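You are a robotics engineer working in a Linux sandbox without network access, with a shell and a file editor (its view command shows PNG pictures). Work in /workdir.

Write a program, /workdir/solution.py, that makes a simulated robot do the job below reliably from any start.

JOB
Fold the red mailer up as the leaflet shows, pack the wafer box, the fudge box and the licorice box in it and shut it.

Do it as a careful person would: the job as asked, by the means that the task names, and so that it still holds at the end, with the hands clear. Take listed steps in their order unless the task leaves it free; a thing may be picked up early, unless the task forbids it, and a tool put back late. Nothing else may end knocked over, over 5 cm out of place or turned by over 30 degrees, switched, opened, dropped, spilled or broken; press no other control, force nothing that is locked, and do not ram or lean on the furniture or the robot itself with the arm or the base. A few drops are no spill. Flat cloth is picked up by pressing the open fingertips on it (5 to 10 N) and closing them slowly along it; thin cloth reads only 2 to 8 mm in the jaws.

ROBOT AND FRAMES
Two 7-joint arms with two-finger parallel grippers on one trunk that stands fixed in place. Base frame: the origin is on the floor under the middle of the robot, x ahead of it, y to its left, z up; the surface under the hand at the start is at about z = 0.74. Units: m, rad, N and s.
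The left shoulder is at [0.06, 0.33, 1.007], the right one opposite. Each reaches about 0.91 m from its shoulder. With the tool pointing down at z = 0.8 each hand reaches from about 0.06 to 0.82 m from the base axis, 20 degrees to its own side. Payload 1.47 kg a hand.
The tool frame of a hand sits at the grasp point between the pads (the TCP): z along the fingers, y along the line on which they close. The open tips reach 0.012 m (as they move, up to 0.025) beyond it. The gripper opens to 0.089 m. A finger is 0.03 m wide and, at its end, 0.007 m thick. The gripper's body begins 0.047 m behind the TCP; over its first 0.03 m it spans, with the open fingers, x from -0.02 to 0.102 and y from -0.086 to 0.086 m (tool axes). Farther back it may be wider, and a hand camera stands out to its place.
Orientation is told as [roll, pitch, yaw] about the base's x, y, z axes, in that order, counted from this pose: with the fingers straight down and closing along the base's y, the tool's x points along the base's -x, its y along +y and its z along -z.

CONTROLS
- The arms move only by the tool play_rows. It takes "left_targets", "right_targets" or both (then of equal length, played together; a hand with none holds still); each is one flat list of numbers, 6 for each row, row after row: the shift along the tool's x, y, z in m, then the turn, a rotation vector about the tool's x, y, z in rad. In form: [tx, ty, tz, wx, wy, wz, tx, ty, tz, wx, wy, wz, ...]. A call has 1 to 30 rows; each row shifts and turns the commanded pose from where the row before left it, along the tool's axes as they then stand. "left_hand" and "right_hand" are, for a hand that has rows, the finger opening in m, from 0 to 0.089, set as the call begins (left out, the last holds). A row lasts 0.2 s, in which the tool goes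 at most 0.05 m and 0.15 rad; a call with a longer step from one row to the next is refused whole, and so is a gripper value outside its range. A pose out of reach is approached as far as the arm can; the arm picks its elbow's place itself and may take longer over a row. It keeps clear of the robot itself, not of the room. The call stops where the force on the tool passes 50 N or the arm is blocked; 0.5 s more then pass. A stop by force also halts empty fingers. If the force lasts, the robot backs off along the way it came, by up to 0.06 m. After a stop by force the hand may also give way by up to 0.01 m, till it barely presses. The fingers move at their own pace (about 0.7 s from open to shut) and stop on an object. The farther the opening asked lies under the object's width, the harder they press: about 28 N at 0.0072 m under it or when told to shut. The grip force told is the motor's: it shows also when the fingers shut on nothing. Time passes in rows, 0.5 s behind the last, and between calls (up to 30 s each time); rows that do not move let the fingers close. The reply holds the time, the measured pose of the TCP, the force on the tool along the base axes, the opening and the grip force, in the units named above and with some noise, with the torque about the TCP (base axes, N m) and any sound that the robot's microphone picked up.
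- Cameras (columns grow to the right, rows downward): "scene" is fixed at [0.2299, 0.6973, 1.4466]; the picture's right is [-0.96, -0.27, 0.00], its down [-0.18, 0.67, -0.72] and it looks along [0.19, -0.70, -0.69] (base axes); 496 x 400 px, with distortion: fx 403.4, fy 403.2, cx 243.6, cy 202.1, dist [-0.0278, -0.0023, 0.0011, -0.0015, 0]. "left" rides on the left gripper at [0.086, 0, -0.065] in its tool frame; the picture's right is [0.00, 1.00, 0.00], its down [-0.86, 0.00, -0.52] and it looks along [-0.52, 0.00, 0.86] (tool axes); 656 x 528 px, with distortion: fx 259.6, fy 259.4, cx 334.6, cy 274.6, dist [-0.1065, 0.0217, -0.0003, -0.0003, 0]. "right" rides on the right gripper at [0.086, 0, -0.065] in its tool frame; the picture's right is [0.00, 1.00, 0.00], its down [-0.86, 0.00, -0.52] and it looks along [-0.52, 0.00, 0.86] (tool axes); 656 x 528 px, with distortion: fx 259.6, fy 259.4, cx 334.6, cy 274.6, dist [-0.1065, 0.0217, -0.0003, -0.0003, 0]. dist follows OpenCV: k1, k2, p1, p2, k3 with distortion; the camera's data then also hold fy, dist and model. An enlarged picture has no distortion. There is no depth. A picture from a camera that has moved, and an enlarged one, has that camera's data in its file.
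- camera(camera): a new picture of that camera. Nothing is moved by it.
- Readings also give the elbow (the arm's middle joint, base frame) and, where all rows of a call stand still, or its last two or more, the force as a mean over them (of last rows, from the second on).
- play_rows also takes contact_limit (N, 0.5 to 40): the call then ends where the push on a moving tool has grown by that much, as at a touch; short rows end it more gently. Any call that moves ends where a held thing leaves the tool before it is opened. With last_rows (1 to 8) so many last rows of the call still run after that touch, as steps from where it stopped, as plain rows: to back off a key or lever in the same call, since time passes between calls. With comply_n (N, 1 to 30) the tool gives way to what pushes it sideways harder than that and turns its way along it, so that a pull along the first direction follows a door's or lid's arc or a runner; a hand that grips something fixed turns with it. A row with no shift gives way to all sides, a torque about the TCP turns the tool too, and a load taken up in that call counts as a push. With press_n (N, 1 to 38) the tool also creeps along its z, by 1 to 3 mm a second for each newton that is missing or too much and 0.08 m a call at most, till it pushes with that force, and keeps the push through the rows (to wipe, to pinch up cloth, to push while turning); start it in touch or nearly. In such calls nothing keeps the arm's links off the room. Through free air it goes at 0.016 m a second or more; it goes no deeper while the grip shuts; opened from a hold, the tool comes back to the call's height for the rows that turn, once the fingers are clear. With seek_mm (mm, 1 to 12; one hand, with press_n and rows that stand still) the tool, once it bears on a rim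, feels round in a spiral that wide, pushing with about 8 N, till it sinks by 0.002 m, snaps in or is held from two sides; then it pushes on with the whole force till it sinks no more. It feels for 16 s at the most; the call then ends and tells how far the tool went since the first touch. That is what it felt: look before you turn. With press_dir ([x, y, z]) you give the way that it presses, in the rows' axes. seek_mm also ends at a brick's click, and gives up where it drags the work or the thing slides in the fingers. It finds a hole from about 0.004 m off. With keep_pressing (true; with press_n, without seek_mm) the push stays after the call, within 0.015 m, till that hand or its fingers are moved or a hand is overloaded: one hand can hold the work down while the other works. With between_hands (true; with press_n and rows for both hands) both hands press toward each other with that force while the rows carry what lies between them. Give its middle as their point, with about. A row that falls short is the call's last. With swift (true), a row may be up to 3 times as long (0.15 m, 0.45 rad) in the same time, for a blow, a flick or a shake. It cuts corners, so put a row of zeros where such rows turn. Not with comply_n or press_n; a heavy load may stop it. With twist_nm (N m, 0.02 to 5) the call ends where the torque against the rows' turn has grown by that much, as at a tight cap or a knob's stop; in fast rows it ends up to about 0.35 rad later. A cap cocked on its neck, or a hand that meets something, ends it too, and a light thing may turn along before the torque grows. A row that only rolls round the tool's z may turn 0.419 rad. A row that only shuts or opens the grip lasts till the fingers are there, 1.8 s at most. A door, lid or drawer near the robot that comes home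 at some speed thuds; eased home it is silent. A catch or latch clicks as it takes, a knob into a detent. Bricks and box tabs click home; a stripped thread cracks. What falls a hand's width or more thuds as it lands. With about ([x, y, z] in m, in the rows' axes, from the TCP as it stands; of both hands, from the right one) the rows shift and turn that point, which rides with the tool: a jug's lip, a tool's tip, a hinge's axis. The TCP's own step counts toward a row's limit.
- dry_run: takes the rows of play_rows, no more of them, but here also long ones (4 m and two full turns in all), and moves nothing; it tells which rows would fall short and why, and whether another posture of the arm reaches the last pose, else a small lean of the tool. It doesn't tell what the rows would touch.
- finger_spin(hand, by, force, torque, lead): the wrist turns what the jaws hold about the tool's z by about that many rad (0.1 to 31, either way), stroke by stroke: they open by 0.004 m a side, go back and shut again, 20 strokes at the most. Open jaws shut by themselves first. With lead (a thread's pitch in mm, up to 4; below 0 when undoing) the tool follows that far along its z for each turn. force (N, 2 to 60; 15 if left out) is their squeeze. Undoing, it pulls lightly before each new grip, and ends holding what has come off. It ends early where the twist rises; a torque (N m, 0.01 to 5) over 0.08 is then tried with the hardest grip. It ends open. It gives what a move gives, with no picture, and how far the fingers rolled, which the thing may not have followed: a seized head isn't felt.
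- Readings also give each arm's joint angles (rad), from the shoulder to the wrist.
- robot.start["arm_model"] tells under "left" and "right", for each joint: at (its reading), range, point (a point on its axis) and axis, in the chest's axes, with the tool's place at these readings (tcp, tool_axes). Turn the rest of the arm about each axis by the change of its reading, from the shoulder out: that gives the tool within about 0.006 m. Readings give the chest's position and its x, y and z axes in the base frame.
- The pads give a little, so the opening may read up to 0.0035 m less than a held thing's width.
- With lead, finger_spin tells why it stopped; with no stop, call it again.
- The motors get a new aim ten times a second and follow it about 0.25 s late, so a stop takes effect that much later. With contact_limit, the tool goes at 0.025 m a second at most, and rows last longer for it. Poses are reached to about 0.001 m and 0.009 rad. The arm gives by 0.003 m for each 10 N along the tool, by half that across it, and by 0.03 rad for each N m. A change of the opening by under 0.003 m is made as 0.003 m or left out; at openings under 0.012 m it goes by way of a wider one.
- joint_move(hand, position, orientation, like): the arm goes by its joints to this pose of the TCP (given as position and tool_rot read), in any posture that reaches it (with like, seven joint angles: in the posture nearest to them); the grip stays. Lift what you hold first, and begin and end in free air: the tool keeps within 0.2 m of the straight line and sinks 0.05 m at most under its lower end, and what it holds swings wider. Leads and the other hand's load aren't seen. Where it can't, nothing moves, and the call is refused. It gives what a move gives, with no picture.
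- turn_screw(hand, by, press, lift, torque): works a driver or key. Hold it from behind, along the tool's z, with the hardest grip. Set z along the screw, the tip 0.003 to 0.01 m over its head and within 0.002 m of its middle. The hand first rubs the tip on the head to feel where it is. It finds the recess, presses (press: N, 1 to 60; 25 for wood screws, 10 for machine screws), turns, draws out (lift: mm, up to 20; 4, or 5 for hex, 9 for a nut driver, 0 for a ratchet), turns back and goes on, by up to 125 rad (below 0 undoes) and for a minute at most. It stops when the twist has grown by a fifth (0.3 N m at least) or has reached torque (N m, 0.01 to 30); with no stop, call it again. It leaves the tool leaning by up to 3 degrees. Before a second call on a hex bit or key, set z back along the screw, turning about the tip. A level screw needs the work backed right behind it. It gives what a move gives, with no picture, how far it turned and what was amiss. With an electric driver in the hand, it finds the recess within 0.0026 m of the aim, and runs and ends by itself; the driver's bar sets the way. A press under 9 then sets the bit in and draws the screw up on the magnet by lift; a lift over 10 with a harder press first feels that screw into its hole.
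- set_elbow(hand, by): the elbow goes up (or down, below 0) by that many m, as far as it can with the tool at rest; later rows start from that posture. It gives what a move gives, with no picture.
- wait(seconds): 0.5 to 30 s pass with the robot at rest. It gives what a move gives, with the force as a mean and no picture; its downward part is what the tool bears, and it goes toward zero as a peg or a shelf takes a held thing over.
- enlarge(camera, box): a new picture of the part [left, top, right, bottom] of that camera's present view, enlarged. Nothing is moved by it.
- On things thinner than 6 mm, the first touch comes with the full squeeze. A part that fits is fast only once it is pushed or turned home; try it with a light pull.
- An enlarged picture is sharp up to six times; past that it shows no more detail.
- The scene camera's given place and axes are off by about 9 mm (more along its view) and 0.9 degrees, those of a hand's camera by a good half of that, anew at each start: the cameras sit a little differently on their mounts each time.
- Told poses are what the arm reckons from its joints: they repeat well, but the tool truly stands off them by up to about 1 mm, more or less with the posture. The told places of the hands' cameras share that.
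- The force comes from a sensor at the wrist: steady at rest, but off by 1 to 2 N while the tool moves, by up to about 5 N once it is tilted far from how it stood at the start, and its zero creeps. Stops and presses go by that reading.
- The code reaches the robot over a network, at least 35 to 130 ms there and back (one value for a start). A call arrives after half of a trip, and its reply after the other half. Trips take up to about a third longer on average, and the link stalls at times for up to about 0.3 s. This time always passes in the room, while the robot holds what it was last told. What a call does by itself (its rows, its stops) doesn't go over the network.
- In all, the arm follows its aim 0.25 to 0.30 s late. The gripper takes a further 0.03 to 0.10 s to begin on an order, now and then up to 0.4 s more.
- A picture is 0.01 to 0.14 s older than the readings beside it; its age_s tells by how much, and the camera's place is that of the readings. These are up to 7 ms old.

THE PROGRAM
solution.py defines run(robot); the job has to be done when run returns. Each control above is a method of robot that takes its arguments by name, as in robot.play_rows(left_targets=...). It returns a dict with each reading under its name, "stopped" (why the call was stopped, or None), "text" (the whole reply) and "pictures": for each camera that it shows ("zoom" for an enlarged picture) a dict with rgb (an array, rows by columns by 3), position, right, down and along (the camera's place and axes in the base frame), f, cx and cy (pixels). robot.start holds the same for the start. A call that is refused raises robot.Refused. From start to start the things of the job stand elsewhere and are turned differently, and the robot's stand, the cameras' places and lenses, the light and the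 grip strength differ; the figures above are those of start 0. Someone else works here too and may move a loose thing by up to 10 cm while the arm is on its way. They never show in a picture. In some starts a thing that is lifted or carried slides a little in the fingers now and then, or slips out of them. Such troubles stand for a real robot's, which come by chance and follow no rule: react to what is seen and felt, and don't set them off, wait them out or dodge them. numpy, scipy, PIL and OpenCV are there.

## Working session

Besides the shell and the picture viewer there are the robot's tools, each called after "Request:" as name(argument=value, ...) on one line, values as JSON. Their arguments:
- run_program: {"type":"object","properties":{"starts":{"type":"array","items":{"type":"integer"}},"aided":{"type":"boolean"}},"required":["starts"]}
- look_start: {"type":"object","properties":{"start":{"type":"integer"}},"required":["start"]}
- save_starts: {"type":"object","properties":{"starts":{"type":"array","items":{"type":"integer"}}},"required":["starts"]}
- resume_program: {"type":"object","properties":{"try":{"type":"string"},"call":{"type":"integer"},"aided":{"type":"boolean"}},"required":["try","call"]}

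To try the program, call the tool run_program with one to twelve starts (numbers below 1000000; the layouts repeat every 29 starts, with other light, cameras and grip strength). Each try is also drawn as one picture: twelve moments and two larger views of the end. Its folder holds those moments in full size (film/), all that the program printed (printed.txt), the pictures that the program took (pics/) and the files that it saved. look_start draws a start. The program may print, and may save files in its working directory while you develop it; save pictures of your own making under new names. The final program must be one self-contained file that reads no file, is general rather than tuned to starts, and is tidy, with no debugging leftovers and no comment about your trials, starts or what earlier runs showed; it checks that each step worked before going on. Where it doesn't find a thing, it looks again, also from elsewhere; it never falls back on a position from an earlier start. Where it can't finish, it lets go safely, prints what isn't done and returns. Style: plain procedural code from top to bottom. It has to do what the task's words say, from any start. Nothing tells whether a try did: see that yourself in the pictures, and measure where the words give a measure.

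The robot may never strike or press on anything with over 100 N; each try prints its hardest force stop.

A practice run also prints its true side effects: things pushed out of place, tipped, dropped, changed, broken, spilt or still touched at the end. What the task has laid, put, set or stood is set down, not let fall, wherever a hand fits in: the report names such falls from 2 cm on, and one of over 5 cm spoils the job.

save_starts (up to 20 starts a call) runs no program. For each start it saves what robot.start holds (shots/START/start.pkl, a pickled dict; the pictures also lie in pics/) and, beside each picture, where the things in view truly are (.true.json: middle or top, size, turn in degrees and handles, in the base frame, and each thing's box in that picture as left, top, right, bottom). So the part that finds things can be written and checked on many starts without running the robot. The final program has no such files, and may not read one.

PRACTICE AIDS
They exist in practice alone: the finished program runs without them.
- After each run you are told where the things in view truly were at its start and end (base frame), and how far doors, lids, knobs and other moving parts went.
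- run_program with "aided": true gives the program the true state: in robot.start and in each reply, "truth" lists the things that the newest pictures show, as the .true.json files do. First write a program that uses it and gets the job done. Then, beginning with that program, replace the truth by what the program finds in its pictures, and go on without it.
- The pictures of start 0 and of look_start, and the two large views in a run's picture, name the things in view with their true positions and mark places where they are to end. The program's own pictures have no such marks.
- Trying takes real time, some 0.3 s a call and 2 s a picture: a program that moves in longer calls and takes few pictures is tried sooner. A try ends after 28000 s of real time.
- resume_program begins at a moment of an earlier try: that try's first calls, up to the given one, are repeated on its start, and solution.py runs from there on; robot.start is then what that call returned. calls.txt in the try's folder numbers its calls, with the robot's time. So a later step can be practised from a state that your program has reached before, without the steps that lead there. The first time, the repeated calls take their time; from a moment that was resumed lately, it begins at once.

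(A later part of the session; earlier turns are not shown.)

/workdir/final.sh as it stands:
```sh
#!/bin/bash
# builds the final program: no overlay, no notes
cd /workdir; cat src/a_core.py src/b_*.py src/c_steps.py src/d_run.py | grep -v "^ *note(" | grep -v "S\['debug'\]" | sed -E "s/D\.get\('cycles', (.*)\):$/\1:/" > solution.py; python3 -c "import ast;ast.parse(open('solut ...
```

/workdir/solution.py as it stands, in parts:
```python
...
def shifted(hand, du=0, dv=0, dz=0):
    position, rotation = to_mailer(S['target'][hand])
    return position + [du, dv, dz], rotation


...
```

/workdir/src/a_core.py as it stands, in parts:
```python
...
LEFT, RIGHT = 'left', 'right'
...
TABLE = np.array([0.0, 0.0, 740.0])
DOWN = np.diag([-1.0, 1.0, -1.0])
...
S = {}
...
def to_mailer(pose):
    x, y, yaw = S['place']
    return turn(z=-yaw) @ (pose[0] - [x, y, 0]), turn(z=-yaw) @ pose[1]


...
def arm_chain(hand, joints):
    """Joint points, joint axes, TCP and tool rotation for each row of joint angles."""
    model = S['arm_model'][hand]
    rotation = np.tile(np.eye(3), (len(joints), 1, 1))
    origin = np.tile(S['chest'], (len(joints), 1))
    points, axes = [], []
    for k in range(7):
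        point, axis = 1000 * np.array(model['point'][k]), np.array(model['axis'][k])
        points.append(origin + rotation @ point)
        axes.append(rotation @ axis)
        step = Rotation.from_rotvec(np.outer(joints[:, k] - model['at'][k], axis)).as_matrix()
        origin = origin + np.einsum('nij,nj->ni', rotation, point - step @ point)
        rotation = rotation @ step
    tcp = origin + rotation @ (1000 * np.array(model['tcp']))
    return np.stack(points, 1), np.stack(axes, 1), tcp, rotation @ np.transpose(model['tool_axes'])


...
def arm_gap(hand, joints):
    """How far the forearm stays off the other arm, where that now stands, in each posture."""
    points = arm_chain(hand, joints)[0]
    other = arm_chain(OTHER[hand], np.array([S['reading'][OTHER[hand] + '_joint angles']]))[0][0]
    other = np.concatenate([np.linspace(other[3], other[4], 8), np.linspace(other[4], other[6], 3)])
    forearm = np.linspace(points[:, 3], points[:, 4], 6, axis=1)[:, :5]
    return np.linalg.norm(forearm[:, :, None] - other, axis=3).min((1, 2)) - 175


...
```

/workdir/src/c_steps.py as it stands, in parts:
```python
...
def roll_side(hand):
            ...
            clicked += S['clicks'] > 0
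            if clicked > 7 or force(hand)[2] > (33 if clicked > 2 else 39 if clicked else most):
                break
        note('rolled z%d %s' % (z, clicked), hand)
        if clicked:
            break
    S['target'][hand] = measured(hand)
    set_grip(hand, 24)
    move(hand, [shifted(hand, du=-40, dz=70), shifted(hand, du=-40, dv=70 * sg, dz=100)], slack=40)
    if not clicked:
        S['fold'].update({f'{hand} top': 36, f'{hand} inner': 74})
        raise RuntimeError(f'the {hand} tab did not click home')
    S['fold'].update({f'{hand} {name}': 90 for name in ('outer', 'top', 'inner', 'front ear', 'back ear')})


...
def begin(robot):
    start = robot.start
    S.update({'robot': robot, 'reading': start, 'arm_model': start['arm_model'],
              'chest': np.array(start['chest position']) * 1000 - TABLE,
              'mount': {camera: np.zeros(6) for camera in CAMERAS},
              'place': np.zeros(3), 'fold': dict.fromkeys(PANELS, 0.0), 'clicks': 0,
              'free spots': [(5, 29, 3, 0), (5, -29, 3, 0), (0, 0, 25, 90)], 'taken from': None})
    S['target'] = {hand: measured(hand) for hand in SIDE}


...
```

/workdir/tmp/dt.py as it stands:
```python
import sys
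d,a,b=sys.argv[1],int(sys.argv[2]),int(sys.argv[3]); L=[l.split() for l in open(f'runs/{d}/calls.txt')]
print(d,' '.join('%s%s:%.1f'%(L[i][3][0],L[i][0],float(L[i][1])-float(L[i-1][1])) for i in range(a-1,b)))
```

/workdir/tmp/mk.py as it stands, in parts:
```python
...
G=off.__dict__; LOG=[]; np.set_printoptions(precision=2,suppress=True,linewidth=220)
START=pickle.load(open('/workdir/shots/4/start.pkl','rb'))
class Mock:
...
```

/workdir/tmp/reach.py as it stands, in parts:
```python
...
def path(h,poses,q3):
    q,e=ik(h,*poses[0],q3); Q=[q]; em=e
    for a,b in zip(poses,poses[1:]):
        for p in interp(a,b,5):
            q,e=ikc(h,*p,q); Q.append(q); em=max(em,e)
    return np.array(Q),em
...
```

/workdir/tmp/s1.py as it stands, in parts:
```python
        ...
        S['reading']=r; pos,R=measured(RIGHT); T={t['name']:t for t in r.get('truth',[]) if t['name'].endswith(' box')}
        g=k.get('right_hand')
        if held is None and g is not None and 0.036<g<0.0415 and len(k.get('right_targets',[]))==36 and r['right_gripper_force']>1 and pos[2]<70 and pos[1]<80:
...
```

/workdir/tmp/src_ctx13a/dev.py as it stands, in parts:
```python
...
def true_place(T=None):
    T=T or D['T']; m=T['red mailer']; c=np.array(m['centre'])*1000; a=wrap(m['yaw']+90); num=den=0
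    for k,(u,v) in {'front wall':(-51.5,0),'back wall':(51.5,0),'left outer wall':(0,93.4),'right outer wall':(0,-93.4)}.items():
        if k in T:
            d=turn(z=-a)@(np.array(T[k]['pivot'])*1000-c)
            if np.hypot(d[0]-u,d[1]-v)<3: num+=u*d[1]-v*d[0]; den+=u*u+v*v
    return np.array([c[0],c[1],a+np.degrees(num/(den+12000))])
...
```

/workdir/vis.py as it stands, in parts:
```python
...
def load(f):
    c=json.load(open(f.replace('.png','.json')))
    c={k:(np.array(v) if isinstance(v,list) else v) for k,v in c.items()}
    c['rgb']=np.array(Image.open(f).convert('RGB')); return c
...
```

Request:
run_program(starts=[1015,1046,1077,1108,1139])

```text
start 1015: the program ran to its end; ended at 1279 s after 753 calls; force stops 0; side effects: none; picture: runs/104_start1015/film.png
truly, at the start (base frame, m): red mailer middle [0.318, 0.139, 0.741], turned -92.0 degrees; wafer box middle [0.402, -0.331, 0.758], turned 144.0 degrees; red mailer inside top [0.322, 0.139, 0.743], turned -92.0 degrees; fudge box middle [0.445, -0.258, 0.759], turned 149.0 degrees; licorice box middle [0.489, -0.185, 0.758], turned 154.0 degrees; treat board middle [0.445, -0.258, 0.744], turned 149.0 degrees; red mailer back wall middle [0.401, 0.136, 0.741], turned to -0.0 degrees (shut 90.0, open 0.0); red mailer lid middle [0.482, 0.132, 0.741], turned to -0.0 degrees (shut 90.0, open 0.0); red mailer left lid wing middle [0.486, 0.237, 0.741], turned to 0.0 degrees (shut 90.0, open 0.0); red mailer left back ear middle [0.404, 0.248, 0.741], turned to 0.0 degrees (shut 90.0, open 0.0); red mailer tuck flap middle [0.56, 0.129, 0.741], turned to -0.0 degrees (shut 90.0, open 0.0); red mailer right lid wing middle [0.478, 0.027, 0.741], turned to 0.0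 degrees (shut 90.0, open 0.0); red mailer right back ear middle [0.395, 0.023, 0.741], turned to 0.0 degrees (shut 90.0, open 0.0); red mailer left outer wall middle [0.323, 0.264, 0.741], turned to -0.0 degrees (shut 90.0, open 0.0); red mailer right outer wall middle [0.313, 0.014, 0.741], turned to -0.0 degrees (shut 90.0, open 0.0); red mailer left wall top middle [0.324, 0.299, 0.741], turned to -0.0 degrees (shut 90.0, open 0.0)
truly, at the end (base frame, m): red mailer left wall top middle [0.5, 0.274, 0.804], turned to 93.3 degrees (shut 90.0, open 0.0); red mailer left outer wall middle [0.5, 0.278, 0.773], turned to 89.6 degrees (shut 90.0, open 0.0); treat board middle [0.445, -0.258, 0.744], turned 149.0 degrees; red mailer left lid wing middle [0.501, 0.264, 0.779], turned to 94.5 degrees (shut 90.0, open 0.0); red mailer left inner wall middle [0.5, 0.27, 0.773], turned to 86.1 degrees (shut 90.0, open 0.0); red mailer right wall top middle [0.49, 0.094, 0.804], turned to 92.5 degrees (shut 90.0, open 0.0); red mailer lid middle [0.495, 0.184, 0.802], turned to 91.4 degrees (shut 90.0, open 0.0); red mailer right outer wall middle [0.49, 0.091, 0.773], turned to 89.6 degrees (shut 90.0, open 0.0); red mailer right inner wall middle [0.49, 0.098, 0.774], turned to 86.9 degrees (shut 90.0, open 0.0); red mailer right lid wing middle [0.492, 0.104, 0.779], turned to 94.7 degrees (shut 90.0, open 0.0); red mailer front wall middle [0.443, 0.187, 0.773], turned to 89.3 degrees (shut 90.0, open 0.0); red mailer tuck flap middle [0.446, 0.187, 0.772], turned to 88.2 degrees (shut 90.0, open 0.0); red mailer back wall middle [0.546, 0.181, 0.773], turned to 91.1 degrees (shut 90.0, open 0.0)
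truly, parts that move: red mailer back wall turns from 90 (shut) to 0 (open) degrees: -0 at the start, -0 to 146.2 on the way, 91.1 at the end; red mailer lid turns from 90 (shut) to 0 (open) degrees: -0 at the start, -1.3 to 91.5 on the way, 91.4 at the end; red mailer left lid wing turns from 90 (shut) to 0 (open) degrees: 0 at the start, -2.6 to 164.5 on the way, 94.5 at the end; red mailer left back ear turns from 90 (shut) to 0 (open) degrees: 0 at the start, -23.4 to 172 on the way, 89.5 at the end; red mailer tuck flap turns from 90 (shut) to 0 (open) degrees: -0 at the start, -0 to 108.1 on the way, 88.2 at the end; red mailer right lid wing turns from 90 (shut) to 0 (open) degrees: 0 at the start, -1.6 to 164.5 on the way, 94.7 at the end; red mailer right back ear turns from 90 (shut) to 0 (open) degrees: 0 at the start, -23.4 to 172 on the way, 90 at the end; red mailer left outer wall turns from 90 (shut) to 0 (open) degrees: -0 at the start, -0 to 90.7 on the way, 89.6 at the end
The mailer is folded, packed and shut.

start 1046: the program ran to its end; ended at 1350 s after 790 calls; force stops 0; side effects: none; picture: runs/104_start1046/film.png
truly, at the start (base frame, m): red mailer middle [0.526, 0.063, 0.741], turned -37.0 degrees; wafer box middle [0.576, -0.342, 0.758], turned -172.0 degrees; red mailer inside top [0.528, 0.066, 0.743], turned -37.0 degrees; fudge box middle [0.557, -0.259, 0.759], turned -167.0 degrees; licorice box middle [0.538, -0.176, 0.758], turned -162.0 degrees; red mailer left outer wall middle [0.426, 0.137, 0.741], turned to -0.0 degrees (shut 90.0, open 0.0); red mailer left wall top middle [0.398, 0.158, 0.741], turned to -0.0 degrees (shut 90.0, open 0.0); red mailer left back ear middle [0.484, 0.196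, 0.741], turned to 0.0 degrees (shut 90.0, open 0.0); red mailer left inner wall middle [0.37, 0.178, 0.741], turned to -0.0 degrees (shut 90.0, open 0.0); red mailer left front ear middle [0.387, 0.065, 0.741], turned to -0.0 degrees (shut 90.0, open 0.0); red mailer back wall middle [0.576, 0.13, 0.741], turned to -0.0 degrees (shut 90.0, open 0.0); red mailer front wall middle [0.477, -0.003, 0.741], turned to 0.0 degrees (shut 90.0, open 0.0); red mailer left lid wing middle [0.54, 0.258, 0.741], turned to 0.0 degrees (shut 90.0, open 0.0); red mailer lid middle [0.624, 0.195, 0.741], turned to -0.0 degrees (shut 90.0, open 0.0); red mailer right back ear middle [0.665, 0.061, 0.741], turned to 0.0 degrees (shut 90.0, open 0.0); red mailer right outer wall middle [0.626, -0.011, 0.741], turned to -0.0 degrees (shut 90.0, open 0.0)
truly, at the end (base frame, m): red mailer left wall top middle [0.506, 0.278, 0.804], turned to 93.0 degrees (shut 90.0, open 0.0); red mailer left outer wall middle [0.506, 0.282, 0.773], turned to 89.6 degrees (shut 90.0, open 0.0); red mailer left lid wing middle [0.507, 0.269, 0.779], turned to 92.8 degrees (shut 90.0, open 0.0); red mailer left inner wall middle [0.506, 0.274, 0.773], turned to 86.3 degrees (shut 90.0, open 0.0); treat board middle [0.557, -0.259, 0.744], turned -167.0 degrees; red mailer right wall top middle [0.497, 0.098, 0.804], turned to 91.0 degrees (shut 90.0, open 0.0); red mailer lid middle [0.502, 0.188, 0.802], turned to 91.4 degrees (shut 90.0, open 0.0); red mailer right outer wall middle [0.497, 0.095, 0.773], turned to 89.6 degrees (shut 90.0, open 0.0); red mailer right inner wall middle [0.498, 0.102, 0.774], turned to 88.4 degrees (shut 90.0, open 0.0); red mailer front wall middle [0.45, 0.19, 0.773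], turned to 89.3 degrees (shut 90.0, open 0.0); red mailer right lid wing middle [0.499, 0.108, 0.779], turned to 94.9 degrees (shut 90.0, open 0.0); red mailer back wall middle [0.552, 0.186, 0.773], turned to 91.1 degrees (shut 90.0, open 0.0)
truly, parts that move: red mailer left outer wall turns from 90 (shut) to 0 (open) degrees: -0 at the start, -0 to 90.9 on the way, 89.6 at the end; red mailer left wall top turns from 90 (shut) to 0 (open) degrees: -0 at the start, -0.2 to 94.7 on the way, 93 at the end; red mailer left back ear turns from 90 (shut) to 0 (open) degrees: 0 at the start, -8.5 to 172 on the way, 89.5 at the end; red mailer left inner wall turns from 90 (shut) to 0 (open) degrees: -0 at the start, -0 to 139.6 on the way, 86.3 at the end; red mailer left front ear turns from 90 (shut) to 0 (open) degrees: -0 at the start, -31.9 to 172 on the way, 89.4 at the end; red mailer back wall turns from 90 (shut) to 0 (open) degrees: -0 at the start, -0 to 145.2 on the way, 91.1 at the end; red mailer front wall turns from 90 (shut) to 0 (open) degrees: 0 at the start, 0 to 147.9 on the way, 89.3 at the end; red mailer left lid wing turns from 90 (shut) to 0 (open) degrees: 0 at the start, -2.9 to 163.6 on the way, 92.8 at the end
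Trouble while trying to pack the licorice box: the box slipped out of the fingers.
The mailer is folded, packed and shut.

start 1077: the program ran to its end; ended at 1318 s after 767 calls; force stops 0; side effects: none; picture: runs/104_start1077/film.png
truly, at the start (base frame, m): red mailer middle [0.41, 0.077, 0.741], turned -91.0 degrees; wafer box middle [0.384, -0.244, 0.758], turned 83.0 degrees; red mailer inside top [0.414, 0.077, 0.743], turned -91.0 degrees; fudge box middle [0.469, -0.247, 0.759], turned 88.0 degrees; licorice box middle [0.554, -0.25, 0.758], turned 93.0 degrees; treat board middle [0.469, -0.247, 0.744], turned 88.0 degrees; red mailer back wall middle [0.493, 0.075, 0.741], turned to -0.0 degrees (shut 90.0, open 0.0); red mailer left back ear middle [0.495, 0.187, 0.741], turned to 0.0 degrees (shut 90.0, open 0.0); red mailer lid middle [0.575, 0.073, 0.741], turned to -0.0 degrees (shut 90.0, open 0.0); red mailer right back ear middle [0.489, -0.038, 0.741], turned to 0.0 degrees (shut 90.0, open 0.0); red mailer front wall middle [0.328, 0.079, 0.741], turned to 0.0 degrees (shut 90.0, open 0.0); red mailer left outer wall middle [0.413, 0.202, 0.741], turned to -0.0 degrees (shut 90.0, open 0.0); red mailer right outer wall middle [0.407, -0.048, 0.741], turned to -0.0 degrees (shut 90.0, open 0.0); red mailer left lid wing middle [0.577, 0.178, 0.741], turned to 0.0 degrees (shut 90.0, open 0.0); red mailer right lid wing middle [0.572, -0.032, 0.741], turned to 0.0 degrees (shut 90.0, open 0.0); red mailer right inner wall middle [0.406, -0.117, 0.741], turned to -0.0 degrees (shut 90.0, open 0.0)
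truly, at the end (base frame, m): red mailer left wall top middle [0.501, 0.259, 0.804], turned to 92.8 degrees (shut 90.0, open 0.0); treat board middle [0.469, -0.247, 0.744], turned 88.0 degrees; red mailer right wall top middle [0.488, 0.079, 0.804], turned to 91.6 degrees (shut 90.0, open 0.0); red mailer left outer wall middle [0.501, 0.262, 0.773], turned to 89.6 degrees (shut 90.0, open 0.0); red mailer left lid wing middle [0.502, 0.248, 0.779], turned to 95.7 degrees (shut 90.0, open 0.0); red mailer left inner wall middle [0.501, 0.255, 0.774], turned to 86.6 degrees (shut 90.0, open 0.0); red mailer right outer wall middle [0.488, 0.075, 0.773], turned to 89.6 degrees (shut 90.0, open 0.0); red mailer right inner wall middle [0.489, 0.083, 0.774], turned to 87.7 degrees (shut 90.0, open 0.0); red mailer right lid wing middle [0.491, 0.089, 0.779], turned to 95.8 degrees (shut 90.0, open 0.0); red mailer lid middle [0.495, 0.169, 0.802], turned to 91.4 degrees (shut 90.0, open 0.0); red mailer front wall middle [0.443, 0.172, 0.773], turned to 89.2 degrees (shut 90.0, open 0.0); red mailer tuck flap middle [0.446, 0.172, 0.772], turned to 88.2 degrees (shut 90.0, open 0.0); red mailer back wall middle [0.546, 0.165, 0.773], turned to 91.1 degrees (shut 90.0, open 0.0)
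truly, parts that move: red mailer back wall turns from 90 (shut) to 0 (open) degrees: -0 at the start, -0 to 145.8 on the way, 91.1 at the end; red mailer left back ear turns from 90 (shut) to 0 (open) degrees: 0 at the start, -22.2 to 171.8 on the way, 89.4 at the end; red mailer lid turns from 90 (shut) to 0 (open) degrees: -0 at the start, -1.1 to 91.5 on the way, 91.4 at the end; red mailer right back ear turns from 90 (shut) to 0 (open) degrees: 0 at the start, -22.2 to 169.7 on the way, 89.8 at the end; red mailer front wall turns from 90 (shut) to 0 (open) degrees: 0 at the start, 0 to 147.3 on the way, 89.2 at the end; red mailer left outer wall turns from 90 (shut) to 0 (open) degrees: -0 at the start, -0 to 90.9 on the way, 89.6 at the end; red mailer right outer wall turns from 90 (shut) to 0 (open) degrees: -0 at the start, -0 to 90.8 on the way, 89.6 at the end; red mailer left lid wing turns from 90 (shut) to 0 (open) degrees: 0 at the start, -2.5 to 166.6 on the way, 95.7 at the end
The mailer is folded, packed and shut.

start 1108: the program ran to its end; ended at 1248 s after 724 calls; force stops 0; side effects: none; picture: runs/104_start1108/film.png
truly, at the start (base frame, m): red mailer middle [0.56, 0.141, 0.741], turned -94.0 degrees; wafer box middle [0.802, -0.266, 0.758], turned -129.0 degrees; red mailer inside top [0.564, 0.14, 0.743], turned -94.0 degrees; fudge box middle [0.732, -0.218, 0.759], turned -124.0 degrees; licorice box middle [0.662, -0.17, 0.758], turned -119.0 degrees; red mailer front wall middle [0.478, 0.147, 0.741], turned to 0.0 degrees (shut 90.0, open 0.0); red mailer right front ear middle [0.47, 0.034, 0.741], turned to -0.0 degrees (shut 90.0, open 0.0); red mailer right inner wall middle [0.546, -0.053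, 0.741], turned to -0.0 degrees (shut 90.0, open 0.0); red mailer right wall top middle [0.548, -0.019, 0.741], turned to -0.0 degrees (shut 90.0, open 0.0); red mailer left front ear middle [0.487, 0.259, 0.741], turned to -0.0 degrees (shut 90.0, open 0.0); red mailer right outer wall middle [0.551, 0.016, 0.741], turned to -0.0 degrees (shut 90.0, open 0.0); red mailer left outer wall middle [0.569, 0.265, 0.741], turned to -0.0 degrees (shut 90.0, open 0.0); red mailer left wall top middle [0.572, 0.3, 0.741], turned to -0.0 degrees (shut 90.0, open 0.0); red mailer back wall middle [0.643, 0.135, 0.741], turned to -0.0 degrees (shut 90.0, open 0.0); red mailer right back ear middle [0.633, 0.022, 0.741], turned to 0.0 degrees (shut 90.0, open 0.0); treat board middle [0.732, -0.218, 0.744], turned -124.0 degrees
truly, at the end (base frame, m): red mailer left wall top middle [0.482, 0.265, 0.804], turned to 93.3 degrees (shut 90.0, open 0.0); red mailer left outer wall middle [0.481, 0.268, 0.773], turned to 89.6 degrees (shut 90.0, open 0.0); red mailer left lid wing middle [0.484, 0.253, 0.779], turned to 98.2 degrees (shut 90.0, open 0.0); red mailer left inner wall middle [0.482, 0.261, 0.773], turned to 86.0 degrees (shut 90.0, open 0.0); red mailer right wall top middle [0.495, 0.085, 0.804], turned to 91.8 degrees (shut 90.0, open 0.0); red mailer right outer wall middle [0.495, 0.081, 0.773], turned to 89.6 degrees (shut 90.0, open 0.0); red mailer right inner wall middle [0.495, 0.089, 0.774], turned to 87.6 degrees (shut 90.0, open 0.0); red mailer right lid wing middle [0.496, 0.096, 0.779], turned to 97.2 degrees (shut 90.0, open 0.0); red mailer lid middle [0.489, 0.175, 0.802], turned to 91.4 degrees (shut 90.0, open 0.0); red mailer front wall middle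 [0.436, 0.171, 0.773], turned to 89.3 degrees (shut 90.0, open 0.0); red mailer tuck flap middle [0.439, 0.171, 0.772], turned to 88.2 degrees (shut 90.0, open 0.0); red mailer back wall middle [0.539, 0.179, 0.773], turned to 91.1 degrees (shut 90.0, open 0.0); treat board middle [0.732, -0.218, 0.744], turned -124.0 degrees
truly, parts that move: red mailer front wall turns from 90 (shut) to 0 (open) degrees: 0 at the start, 0 to 148.5 on the way, 89.3 at the end; red mailer right front ear turns from 90 (shut) to 0 (open) degrees: -0 at the start, -34.7 to 169.2 on the way, 90 at the end; red mailer right inner wall turns from 90 (shut) to 0 (open) degrees: -0 at the start, -0 to 137.8 on the way, 87.6 at the end; red mailer right wall top turns from 90 (shut) to 0 (open) degrees: -0 at the start, -0.2 to 93.5 on the way, 91.8 at the end; red mailer left front ear turns from 90 (shut) to 0 (open) degrees: -0 at the start, -34.7 to 172 on the way, 89.5 at the end; red mailer right outer wall turns from 90 (shut) to 0 (open) degrees: -0 at the start, -0 to 90.6 on the way, 89.6 at the end; red mailer left outer wall turns from 90 (shut) to 0 (open) degrees: -0 at the start, -0 to 90.7 on the way, 89.6 at the end; red mailer left wall top turns from 90 (shut) to 0 (open) degrees: -0 at the start, -0.2 to 94.8 on the way, 93.3 at the end
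The mailer is folded, packed and shut.

start 1139: the program ran to its end; ended at 1278 s after 762 calls; force stops 1, the hardest at 50 N; side effects: none; picture: runs/104_start1139/film.png
truly, at the start (base frame, m): red mailer middle [0.559, 0.191, 0.741], turned -74.0 degrees; wafer box middle [0.488, -0.17, 0.758], turned 66.0 degrees; red mailer inside top [0.562, 0.192, 0.743], turned -74.0 degrees; fudge box middle [0.569, -0.197, 0.759], turned 71.0 degrees; licorice box middle [0.649, -0.225, 0.758], turned 76.0 degrees; red mailer front wall middle [0.479, 0.168, 0.741], turned to 0.0 degrees (shut 90.0, open 0.0); red mailer left front ear middle [0.449, 0.277, 0.741], turned to -0.0 degrees (shut 90.0, open 0.0); red mailer left outer wall middle [0.524, 0.311, 0.741], turned to -0.0 degrees (shut 90.0, open 0.0); red mailer right front ear middle [0.512, 0.06, 0.741], turned to -0.0 degrees (shut 90.0, open 0.0); red mailer left wall top middle [0.514, 0.345, 0.741], turned to -0.0 degrees (shut 90.0, open 0.0); treat board middle [0.569, -0.197, 0.744], turned 71.0 degrees; red mailer left inner wall middle [0.505, 0.377, 0.741], turned to -0.0 degrees (shut 90.0, open 0.0); red mailer right outer wall middle [0.593, 0.071, 0.741], turned to -0.0 degrees (shut 90.0, open 0.0); red mailer back wall middle [0.639, 0.214, 0.741], turned to -0.0 degrees (shut 90.0, open 0.0); red mailer left back ear middle [0.606, 0.322, 0.741], turned to 0.0 degrees (shut 90.0, open 0.0); red mailer right wall top middle [0.603, 0.038, 0.741], turned to -0.0 degrees (shut 90.0, open 0.0)
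truly, at the end (base frame, m): red mailer left wall top middle [0.475, 0.28, 0.805], turned to 86.5 degrees (shut 90.0, open 0.0); red mailer left outer wall middle [0.475, 0.283, 0.773], turned to 89.6 degrees (shut 90.0, open 0.0); red mailer left lid wing middle [0.477, 0.269, 0.779], turned to 96.8 degrees (shut 90.0, open 0.0); red mailer left inner wall middle [0.475, 0.276, 0.774], turned to 92.8 degrees (shut 90.0, open 0.0); treat board middle [0.569, -0.197, 0.744], turned 71.0 degrees; red mailer right wall top middle [0.487, 0.1, 0.804], turned to 92.4 degrees (shut 90.0, open 0.0); red mailer lid middle [0.481, 0.19, 0.802], turned to 91.4 degrees (shut 90.0, open 0.0); red mailer right outer wall middle [0.487, 0.097, 0.773], turned to 89.6 degrees (shut 90.0, open 0.0); red mailer right inner wall middle [0.486, 0.104, 0.774], turned to 87.0 degrees (shut 90.0, open 0.0); red mailer right lid wing middle [0.488, 0.111, 0.779], turned to 95.4 degrees (shut 90.0, open 0.0); red mailer front wall middle [0.429, 0.187, 0.773], turned to 89.3 degrees (shut 90.0, open 0.0); red mailer back wall middle [0.532, 0.193, 0.773], turned to 91.1 degrees (shut 90.0, open 0.0)
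truly, parts that move: red mailer front wall turns from 90 (shut) to 0 (open) degrees: 0 at the start, 0 to 147.6 on the way, 89.3 at the end; red mailer left front ear turns from 90 (shut) to 0 (open) degrees: -0 at the start, -30.6 to 165.3 on the way, 89.4 at the end; red mailer left outer wall turns from 90 (shut) to 0 (open) degrees: -0 at the start, -0 to 90.6 on the way, 89.6 at the end; red mailer right front ear turns from 90 (shut) to 0 (open) degrees: -0 at the start, -30.6 to 171.5 on the way, 91 at the end; red mailer left wall top turns from 90 (shut) to 0 (open) degrees: -0 at the start, -0.2 to 88.8 on the way, 86.5 at the end; red mailer left inner wall turns from 90 (shut) to 0 (open) degrees: -0 at the start, -0 to 137.9 on the way, 92.8 at the end; red mailer right outer wall turns from 90 (shut) to 0 (open) degrees: -0 at the start, -0 to 90.4 on the way, 89.6 at the end; red mailer back wall turns from 90 (shut) to 0 (open) degrees: -0 at the start, -0 to 145.6 on the way, 91.1 at the end
Trouble while trying to roll the right side in: the hold on the mailer was lost (stopped in row 5 (left hand): the force on the tool passed its limit at 50 N (the readings are from after the stop); the commanded pose is now the measured one).
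Trouble while trying to pack the fudge box: the fudge box had moved.
The mailer is folded, packed and shut.
```

```bash
cd /workdir && cmp solution.py tmp/final_v3.py; awk '{c=substr($4,1,1); if($4=="wait")c="\nW["$1"]"; if($4=="set_elbow")c="E"; printf "%s",c} END{print ""}' runs/104_start1139/calls.txt | sed -n 9,10p | cut -c1-200; python tmp/fin.py tmp/fin_v3a.png runs/104_start*; N=$(grep wait runs/104_start1139/calls.txt | sed -n 9p | cut -d' ' -f1); python tmp/dt.py 104_start1139 $((N+10)) $((N+90))
```

```text
W[325]ppjppjpcccpjcccpppppjccppppppppccpppppppccppppppppp
W[377]ppjppjpcccpjcccpppppjccppppppppppppppppppppppppjjjjjppjpcccpjcccpppppjccpppppppppppppppppppppjppppjpcccpjcjjjjjpcpcppppjjjjjcccpppppppjcpjpcccpjcjpcpcpjjjjjpcccpjcpjcjpcpcppppjjjjjcccpppppppjcpj
104_start1139 c387:0.0 p388:1.8 j389:4.6 c390:0.0 c391:0.1 c392:0.1 p393:2.8 p394:1.0 p395:1.6 p396:2.2 p397:0.8 j398:2.0 c399:0.0 c400:0.1 p401:2.1 p402:6.1 p403:1.8 p404:1.0 p405:1.0 p406:2.0 p407:1.7 p408:1.0 p409:0.9 p410:0.8 p411:0.8 p412:0.8 p413:0.8 p414:0.8 p415:0.8 p416:0.8 p417:0.8 p418:0.8 p419:1.0 p420:0.8 p421:0.8 p422:1.7 p423:1.6 p424:3.0 j425:1.4 j426:1.1 j427:1.2 j428:1.1 j429:1.1 p430:2.0 p431:2.6 j432:4.5 p433:2.0 c434:0.0 c435:0.1 c436:0.1 p437:1.4 j438:3.3 c439:0.1 c440:0.0 c441:0.1 p442:2.4 p443:1.0 p444:1.9 p445:2.7 p446:1.5 j447:2.7 c448:0.0 c449:0.1 p450:2.1 p451:6.1 p452:1.1 p453:1.6 p454:1.4 p455:2.0 p456:1.3 p457:0.8 p458:1.7 p459:0.8 p460:0.8 p461:0.8 p462:0.8 p463:0.8 p464:0.8 p465:0.8 p466:0.8 p467:0.8
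```

View /workdir/tmp/fin_v3a.png

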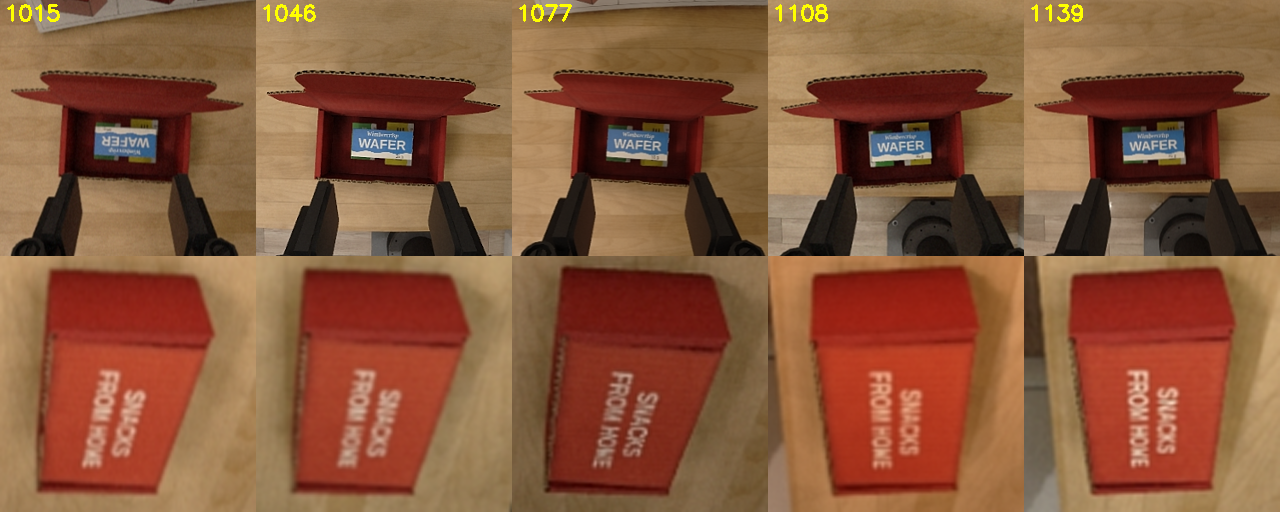

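```bash
cd /workdir && cat > tmp/ex.py <<'E'
import sys; sys.path.insert(0,'/workdir')
from off import *
import pickle,glob
START=pickle.load(open('/workdir/shots/4/start.pkl','rb'))
S.update(arm_model=START['arm_model'],chest=np.array(START['chest position'])*1000-TABLE)
np.set_printoptions(precision=0,suppress=True,linewidth=220)
for f in sorted(glob.glob('/workdir/runs/100*/log.pkl'))+['/workdir/runs/098_start116/log.pkl']:
    L=pickle.load(open(f,'rb')); i=next(i for i,l in enumerate(L) if 'click' in l[2].get('text',''))
    j=next(j for j in range(i,i+15) if 'right_hand' in L[j][1] and j>i); T={}
    for l in L[:j]: T.update({t['name'].replace('red mailer ',''):t for t in l[2].get('truth',[])})
    S['place']=true_place(T); print(f.split('/')[3],S['place'])
    for k in (j,j+1,j+2):
        r=L[k][2]; out=[]
        for h in (LEFT,RIGHT) if k==j else (RIGHT,):
            P,A,tcp,R=arm_chain(h,np.array([r[h+'_joint angles']])); m=lambda p:to_mailer((p,DOWN))[0]
            out.append('%s elb %s wr %s tcp %s q %s'%(h[0],m(P[0,3]),m(P[0,4]),m(tcp[0]),np.round(r[h+'_joint angles'],1).tolist()))
        print('  ',k+1,'FL',np.array(r['left_ft_force']),'FR',np.array(r['right_ft_force']),'\n        '.join(out))
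E
python tmp/ex.py
```

```text
100_start116 [493. 181.  -3.]
   450 FL [-4.  3. 27.] FR [-1. -2.  2.] l elb [-309.  328.  444.] wr [-74. 145. 257.] tcp [-2. 52. 27.] q [2.0, -0.9, -1.9, 2.4, -1.2, 0.7, -2.1]
        r elb [-384. -301.  455.] wr [-154. -163.  228.] tcp [  4. -89.  38.] q [-1.6, -0.8, 2.4, 2.0, -0.3, 0.2, 1.4]
   451 FL [-4.  4. 27.] FR [-1. -1. -1.] r elb [-434. -383.  524.] wr [-197. -239.  309.] tcp [ -38. -162.  120.] q [-1.1, -0.4, 1.9, 2.4, -0.5, 0.2, 1.5]
   452 FL [-4.  3. 27.] FR [-1. -1. -0.] r elb [-460. -474.  554.] wr [-216. -232.  483.] tcp [ -36. -162.  311.] q [-0.3, -0.3, 1.1, 2.2, -0.4, 0.7, 1.1]
100_start162 [462. 250. -12.]
   462 FL [-2.  2. 28.] FR [3. 2. 4.] l elb [-367.  221.  453.] wr [-92. 123. 258.] tcp [-1. 51. 28.] q [1.8, -0.8, -1.8, 2.4, -1.1, 0.7, -2.5]
        r elb [-143. -451.  447.] wr [-119. -155.  259.] tcp [  2. -90.  40.] q [0.7, 0.8, 0.5, 1.7, -1.3, 1.0, 2.1]
   463 FL [-2. -1. 28.] FR [ 2. -0.  1.] r elb [-189. -526.  525.] wr [-163. -230.  338.] tcp [ -41. -163.  121.] q [0.6, 0.4, 0.6, 2.1, -1.1, 1.0, 2.1]
   464 FL [-2. -1. 27.] FR [ 2. -0.  1.] r elb [-243. -583.  556.] wr [-186. -240.  507.] tcp [ -40. -163.  309.] q [0.5, 0.1, 0.6, 1.9, -0.8, 1.2, 1.7]
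100_start79 [470. 190.  -8.]
   449 FL [-4.  4. 27.] FR [0. 0. 1.] l elb [-327.  297.  450.] wr [-79. 140. 257.] tcp [-1. 52. 27.] q [1.9, -0.8, -1.8, 2.4, -1.1, 0.7, -2.2]
        r elb [-356. -342.  457.] wr [-150. -165.  235.] tcp [  2. -90.  39.] q [-1.5, -0.7, 2.3, 2.0, -0.3, 0.3, 1.5]
   450 FL [-3.  5. 27.] FR [0. 1. 1.] r elb [-387. -439.  529.] wr [-187. -239.  321.] tcp [ -38. -161.  125.] q [-1.0, -0.4, 1.9, 2.3, -0.6, 0.4, 1.6]
   451 FL [-3.  4. 27.] FR [0. 0. 1.] r elb [-396. -523.  555.] wr [-207. -234.  491.] tcp [ -39. -159.  309.] q [-0.2, -0.3, 1.1, 2.1, -0.4, 0.9, 1.3]
098_start116 [498. 183.  -1.]
   443 FL [-3.  2. 28.] FR [-1. -1. -0.] l elb [-302.  289.  485.] wr [-79. 141. 257.] tcp [-1. 52. 28.] q [2.1, -0.7, -2.0, 2.4, -1.0, 0.6, -2.2]
        r elb [-389. -293.  456.] wr [-155. -164.  229.] tcp [  3. -90.  39.] q [-1.6, -0.7, 2.4, 2.0, -0.4, 0.2, 1.4]
   444 FL [-3.  2. 28.] FR [-1. -1. -1.] r elb [-437. -370.  525.] wr [-194. -241.  307.] tcp [ -37. -163.  118.] q [-1.2, -0.4, 2.0, 2.3, -0.6, 0.2, 1.5]
   445 FL [-3.  2. 28.] FR [-1. -1. -1.] r elb [-470. -463.  557.] wr [-216. -232.  482.] tcp [ -36. -163.  311.] q [-0.3, -0.3, 1.0, 2.1, -0.4, 0.7, 1.1]
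```

```bash
cd /workdir && python3 - <<'E'
p='src/c_steps.py'; s=open(p).read()
old="[shifted(hand, du=-40, dz=70), shifted(hand, du=-40, dv=70 * sg, dz=100)], slack=40)"
new="[shifted(hand, du=-48, dz=92), shifted(hand, du=-48, dv=70 * sg, dz=110)], step=20, slack=40)"
assert s.count(old)==1; open(p,'w').write(s.replace(old,new))
E
./final.sh && cp solution.py tmp/final_v4.py; awk 'length>125' solution.py; cd tmp && python mk.py 2>&1 | grep -v "did not go" | sed -E 's/pack [lfw]\/r: miss[0-9]+( \| )?//g' | cut -c1-220
```

```text
1306 solution.py
(463, 189, -9) 
(471, 244, -15) fold_ears l/l: miss5 | 
(464, 249, -11) 
(471, 284, -14) fold_ears l/l: miss16 | fold_wing l/l: miss12
(500, 170, 0) 
(455, 170, 0) 
(455, 230, -5) 
(480, 215, -5) 
(530, 170, 5) 
(530, 230, 0) 
(490, 140, 5) 
(460, 150, -8) raise_side r/r: wall-17 E1 | fold_wing r/r: wall-20 E1
(470, 200, -18) 
(500, 260, -5) 
```

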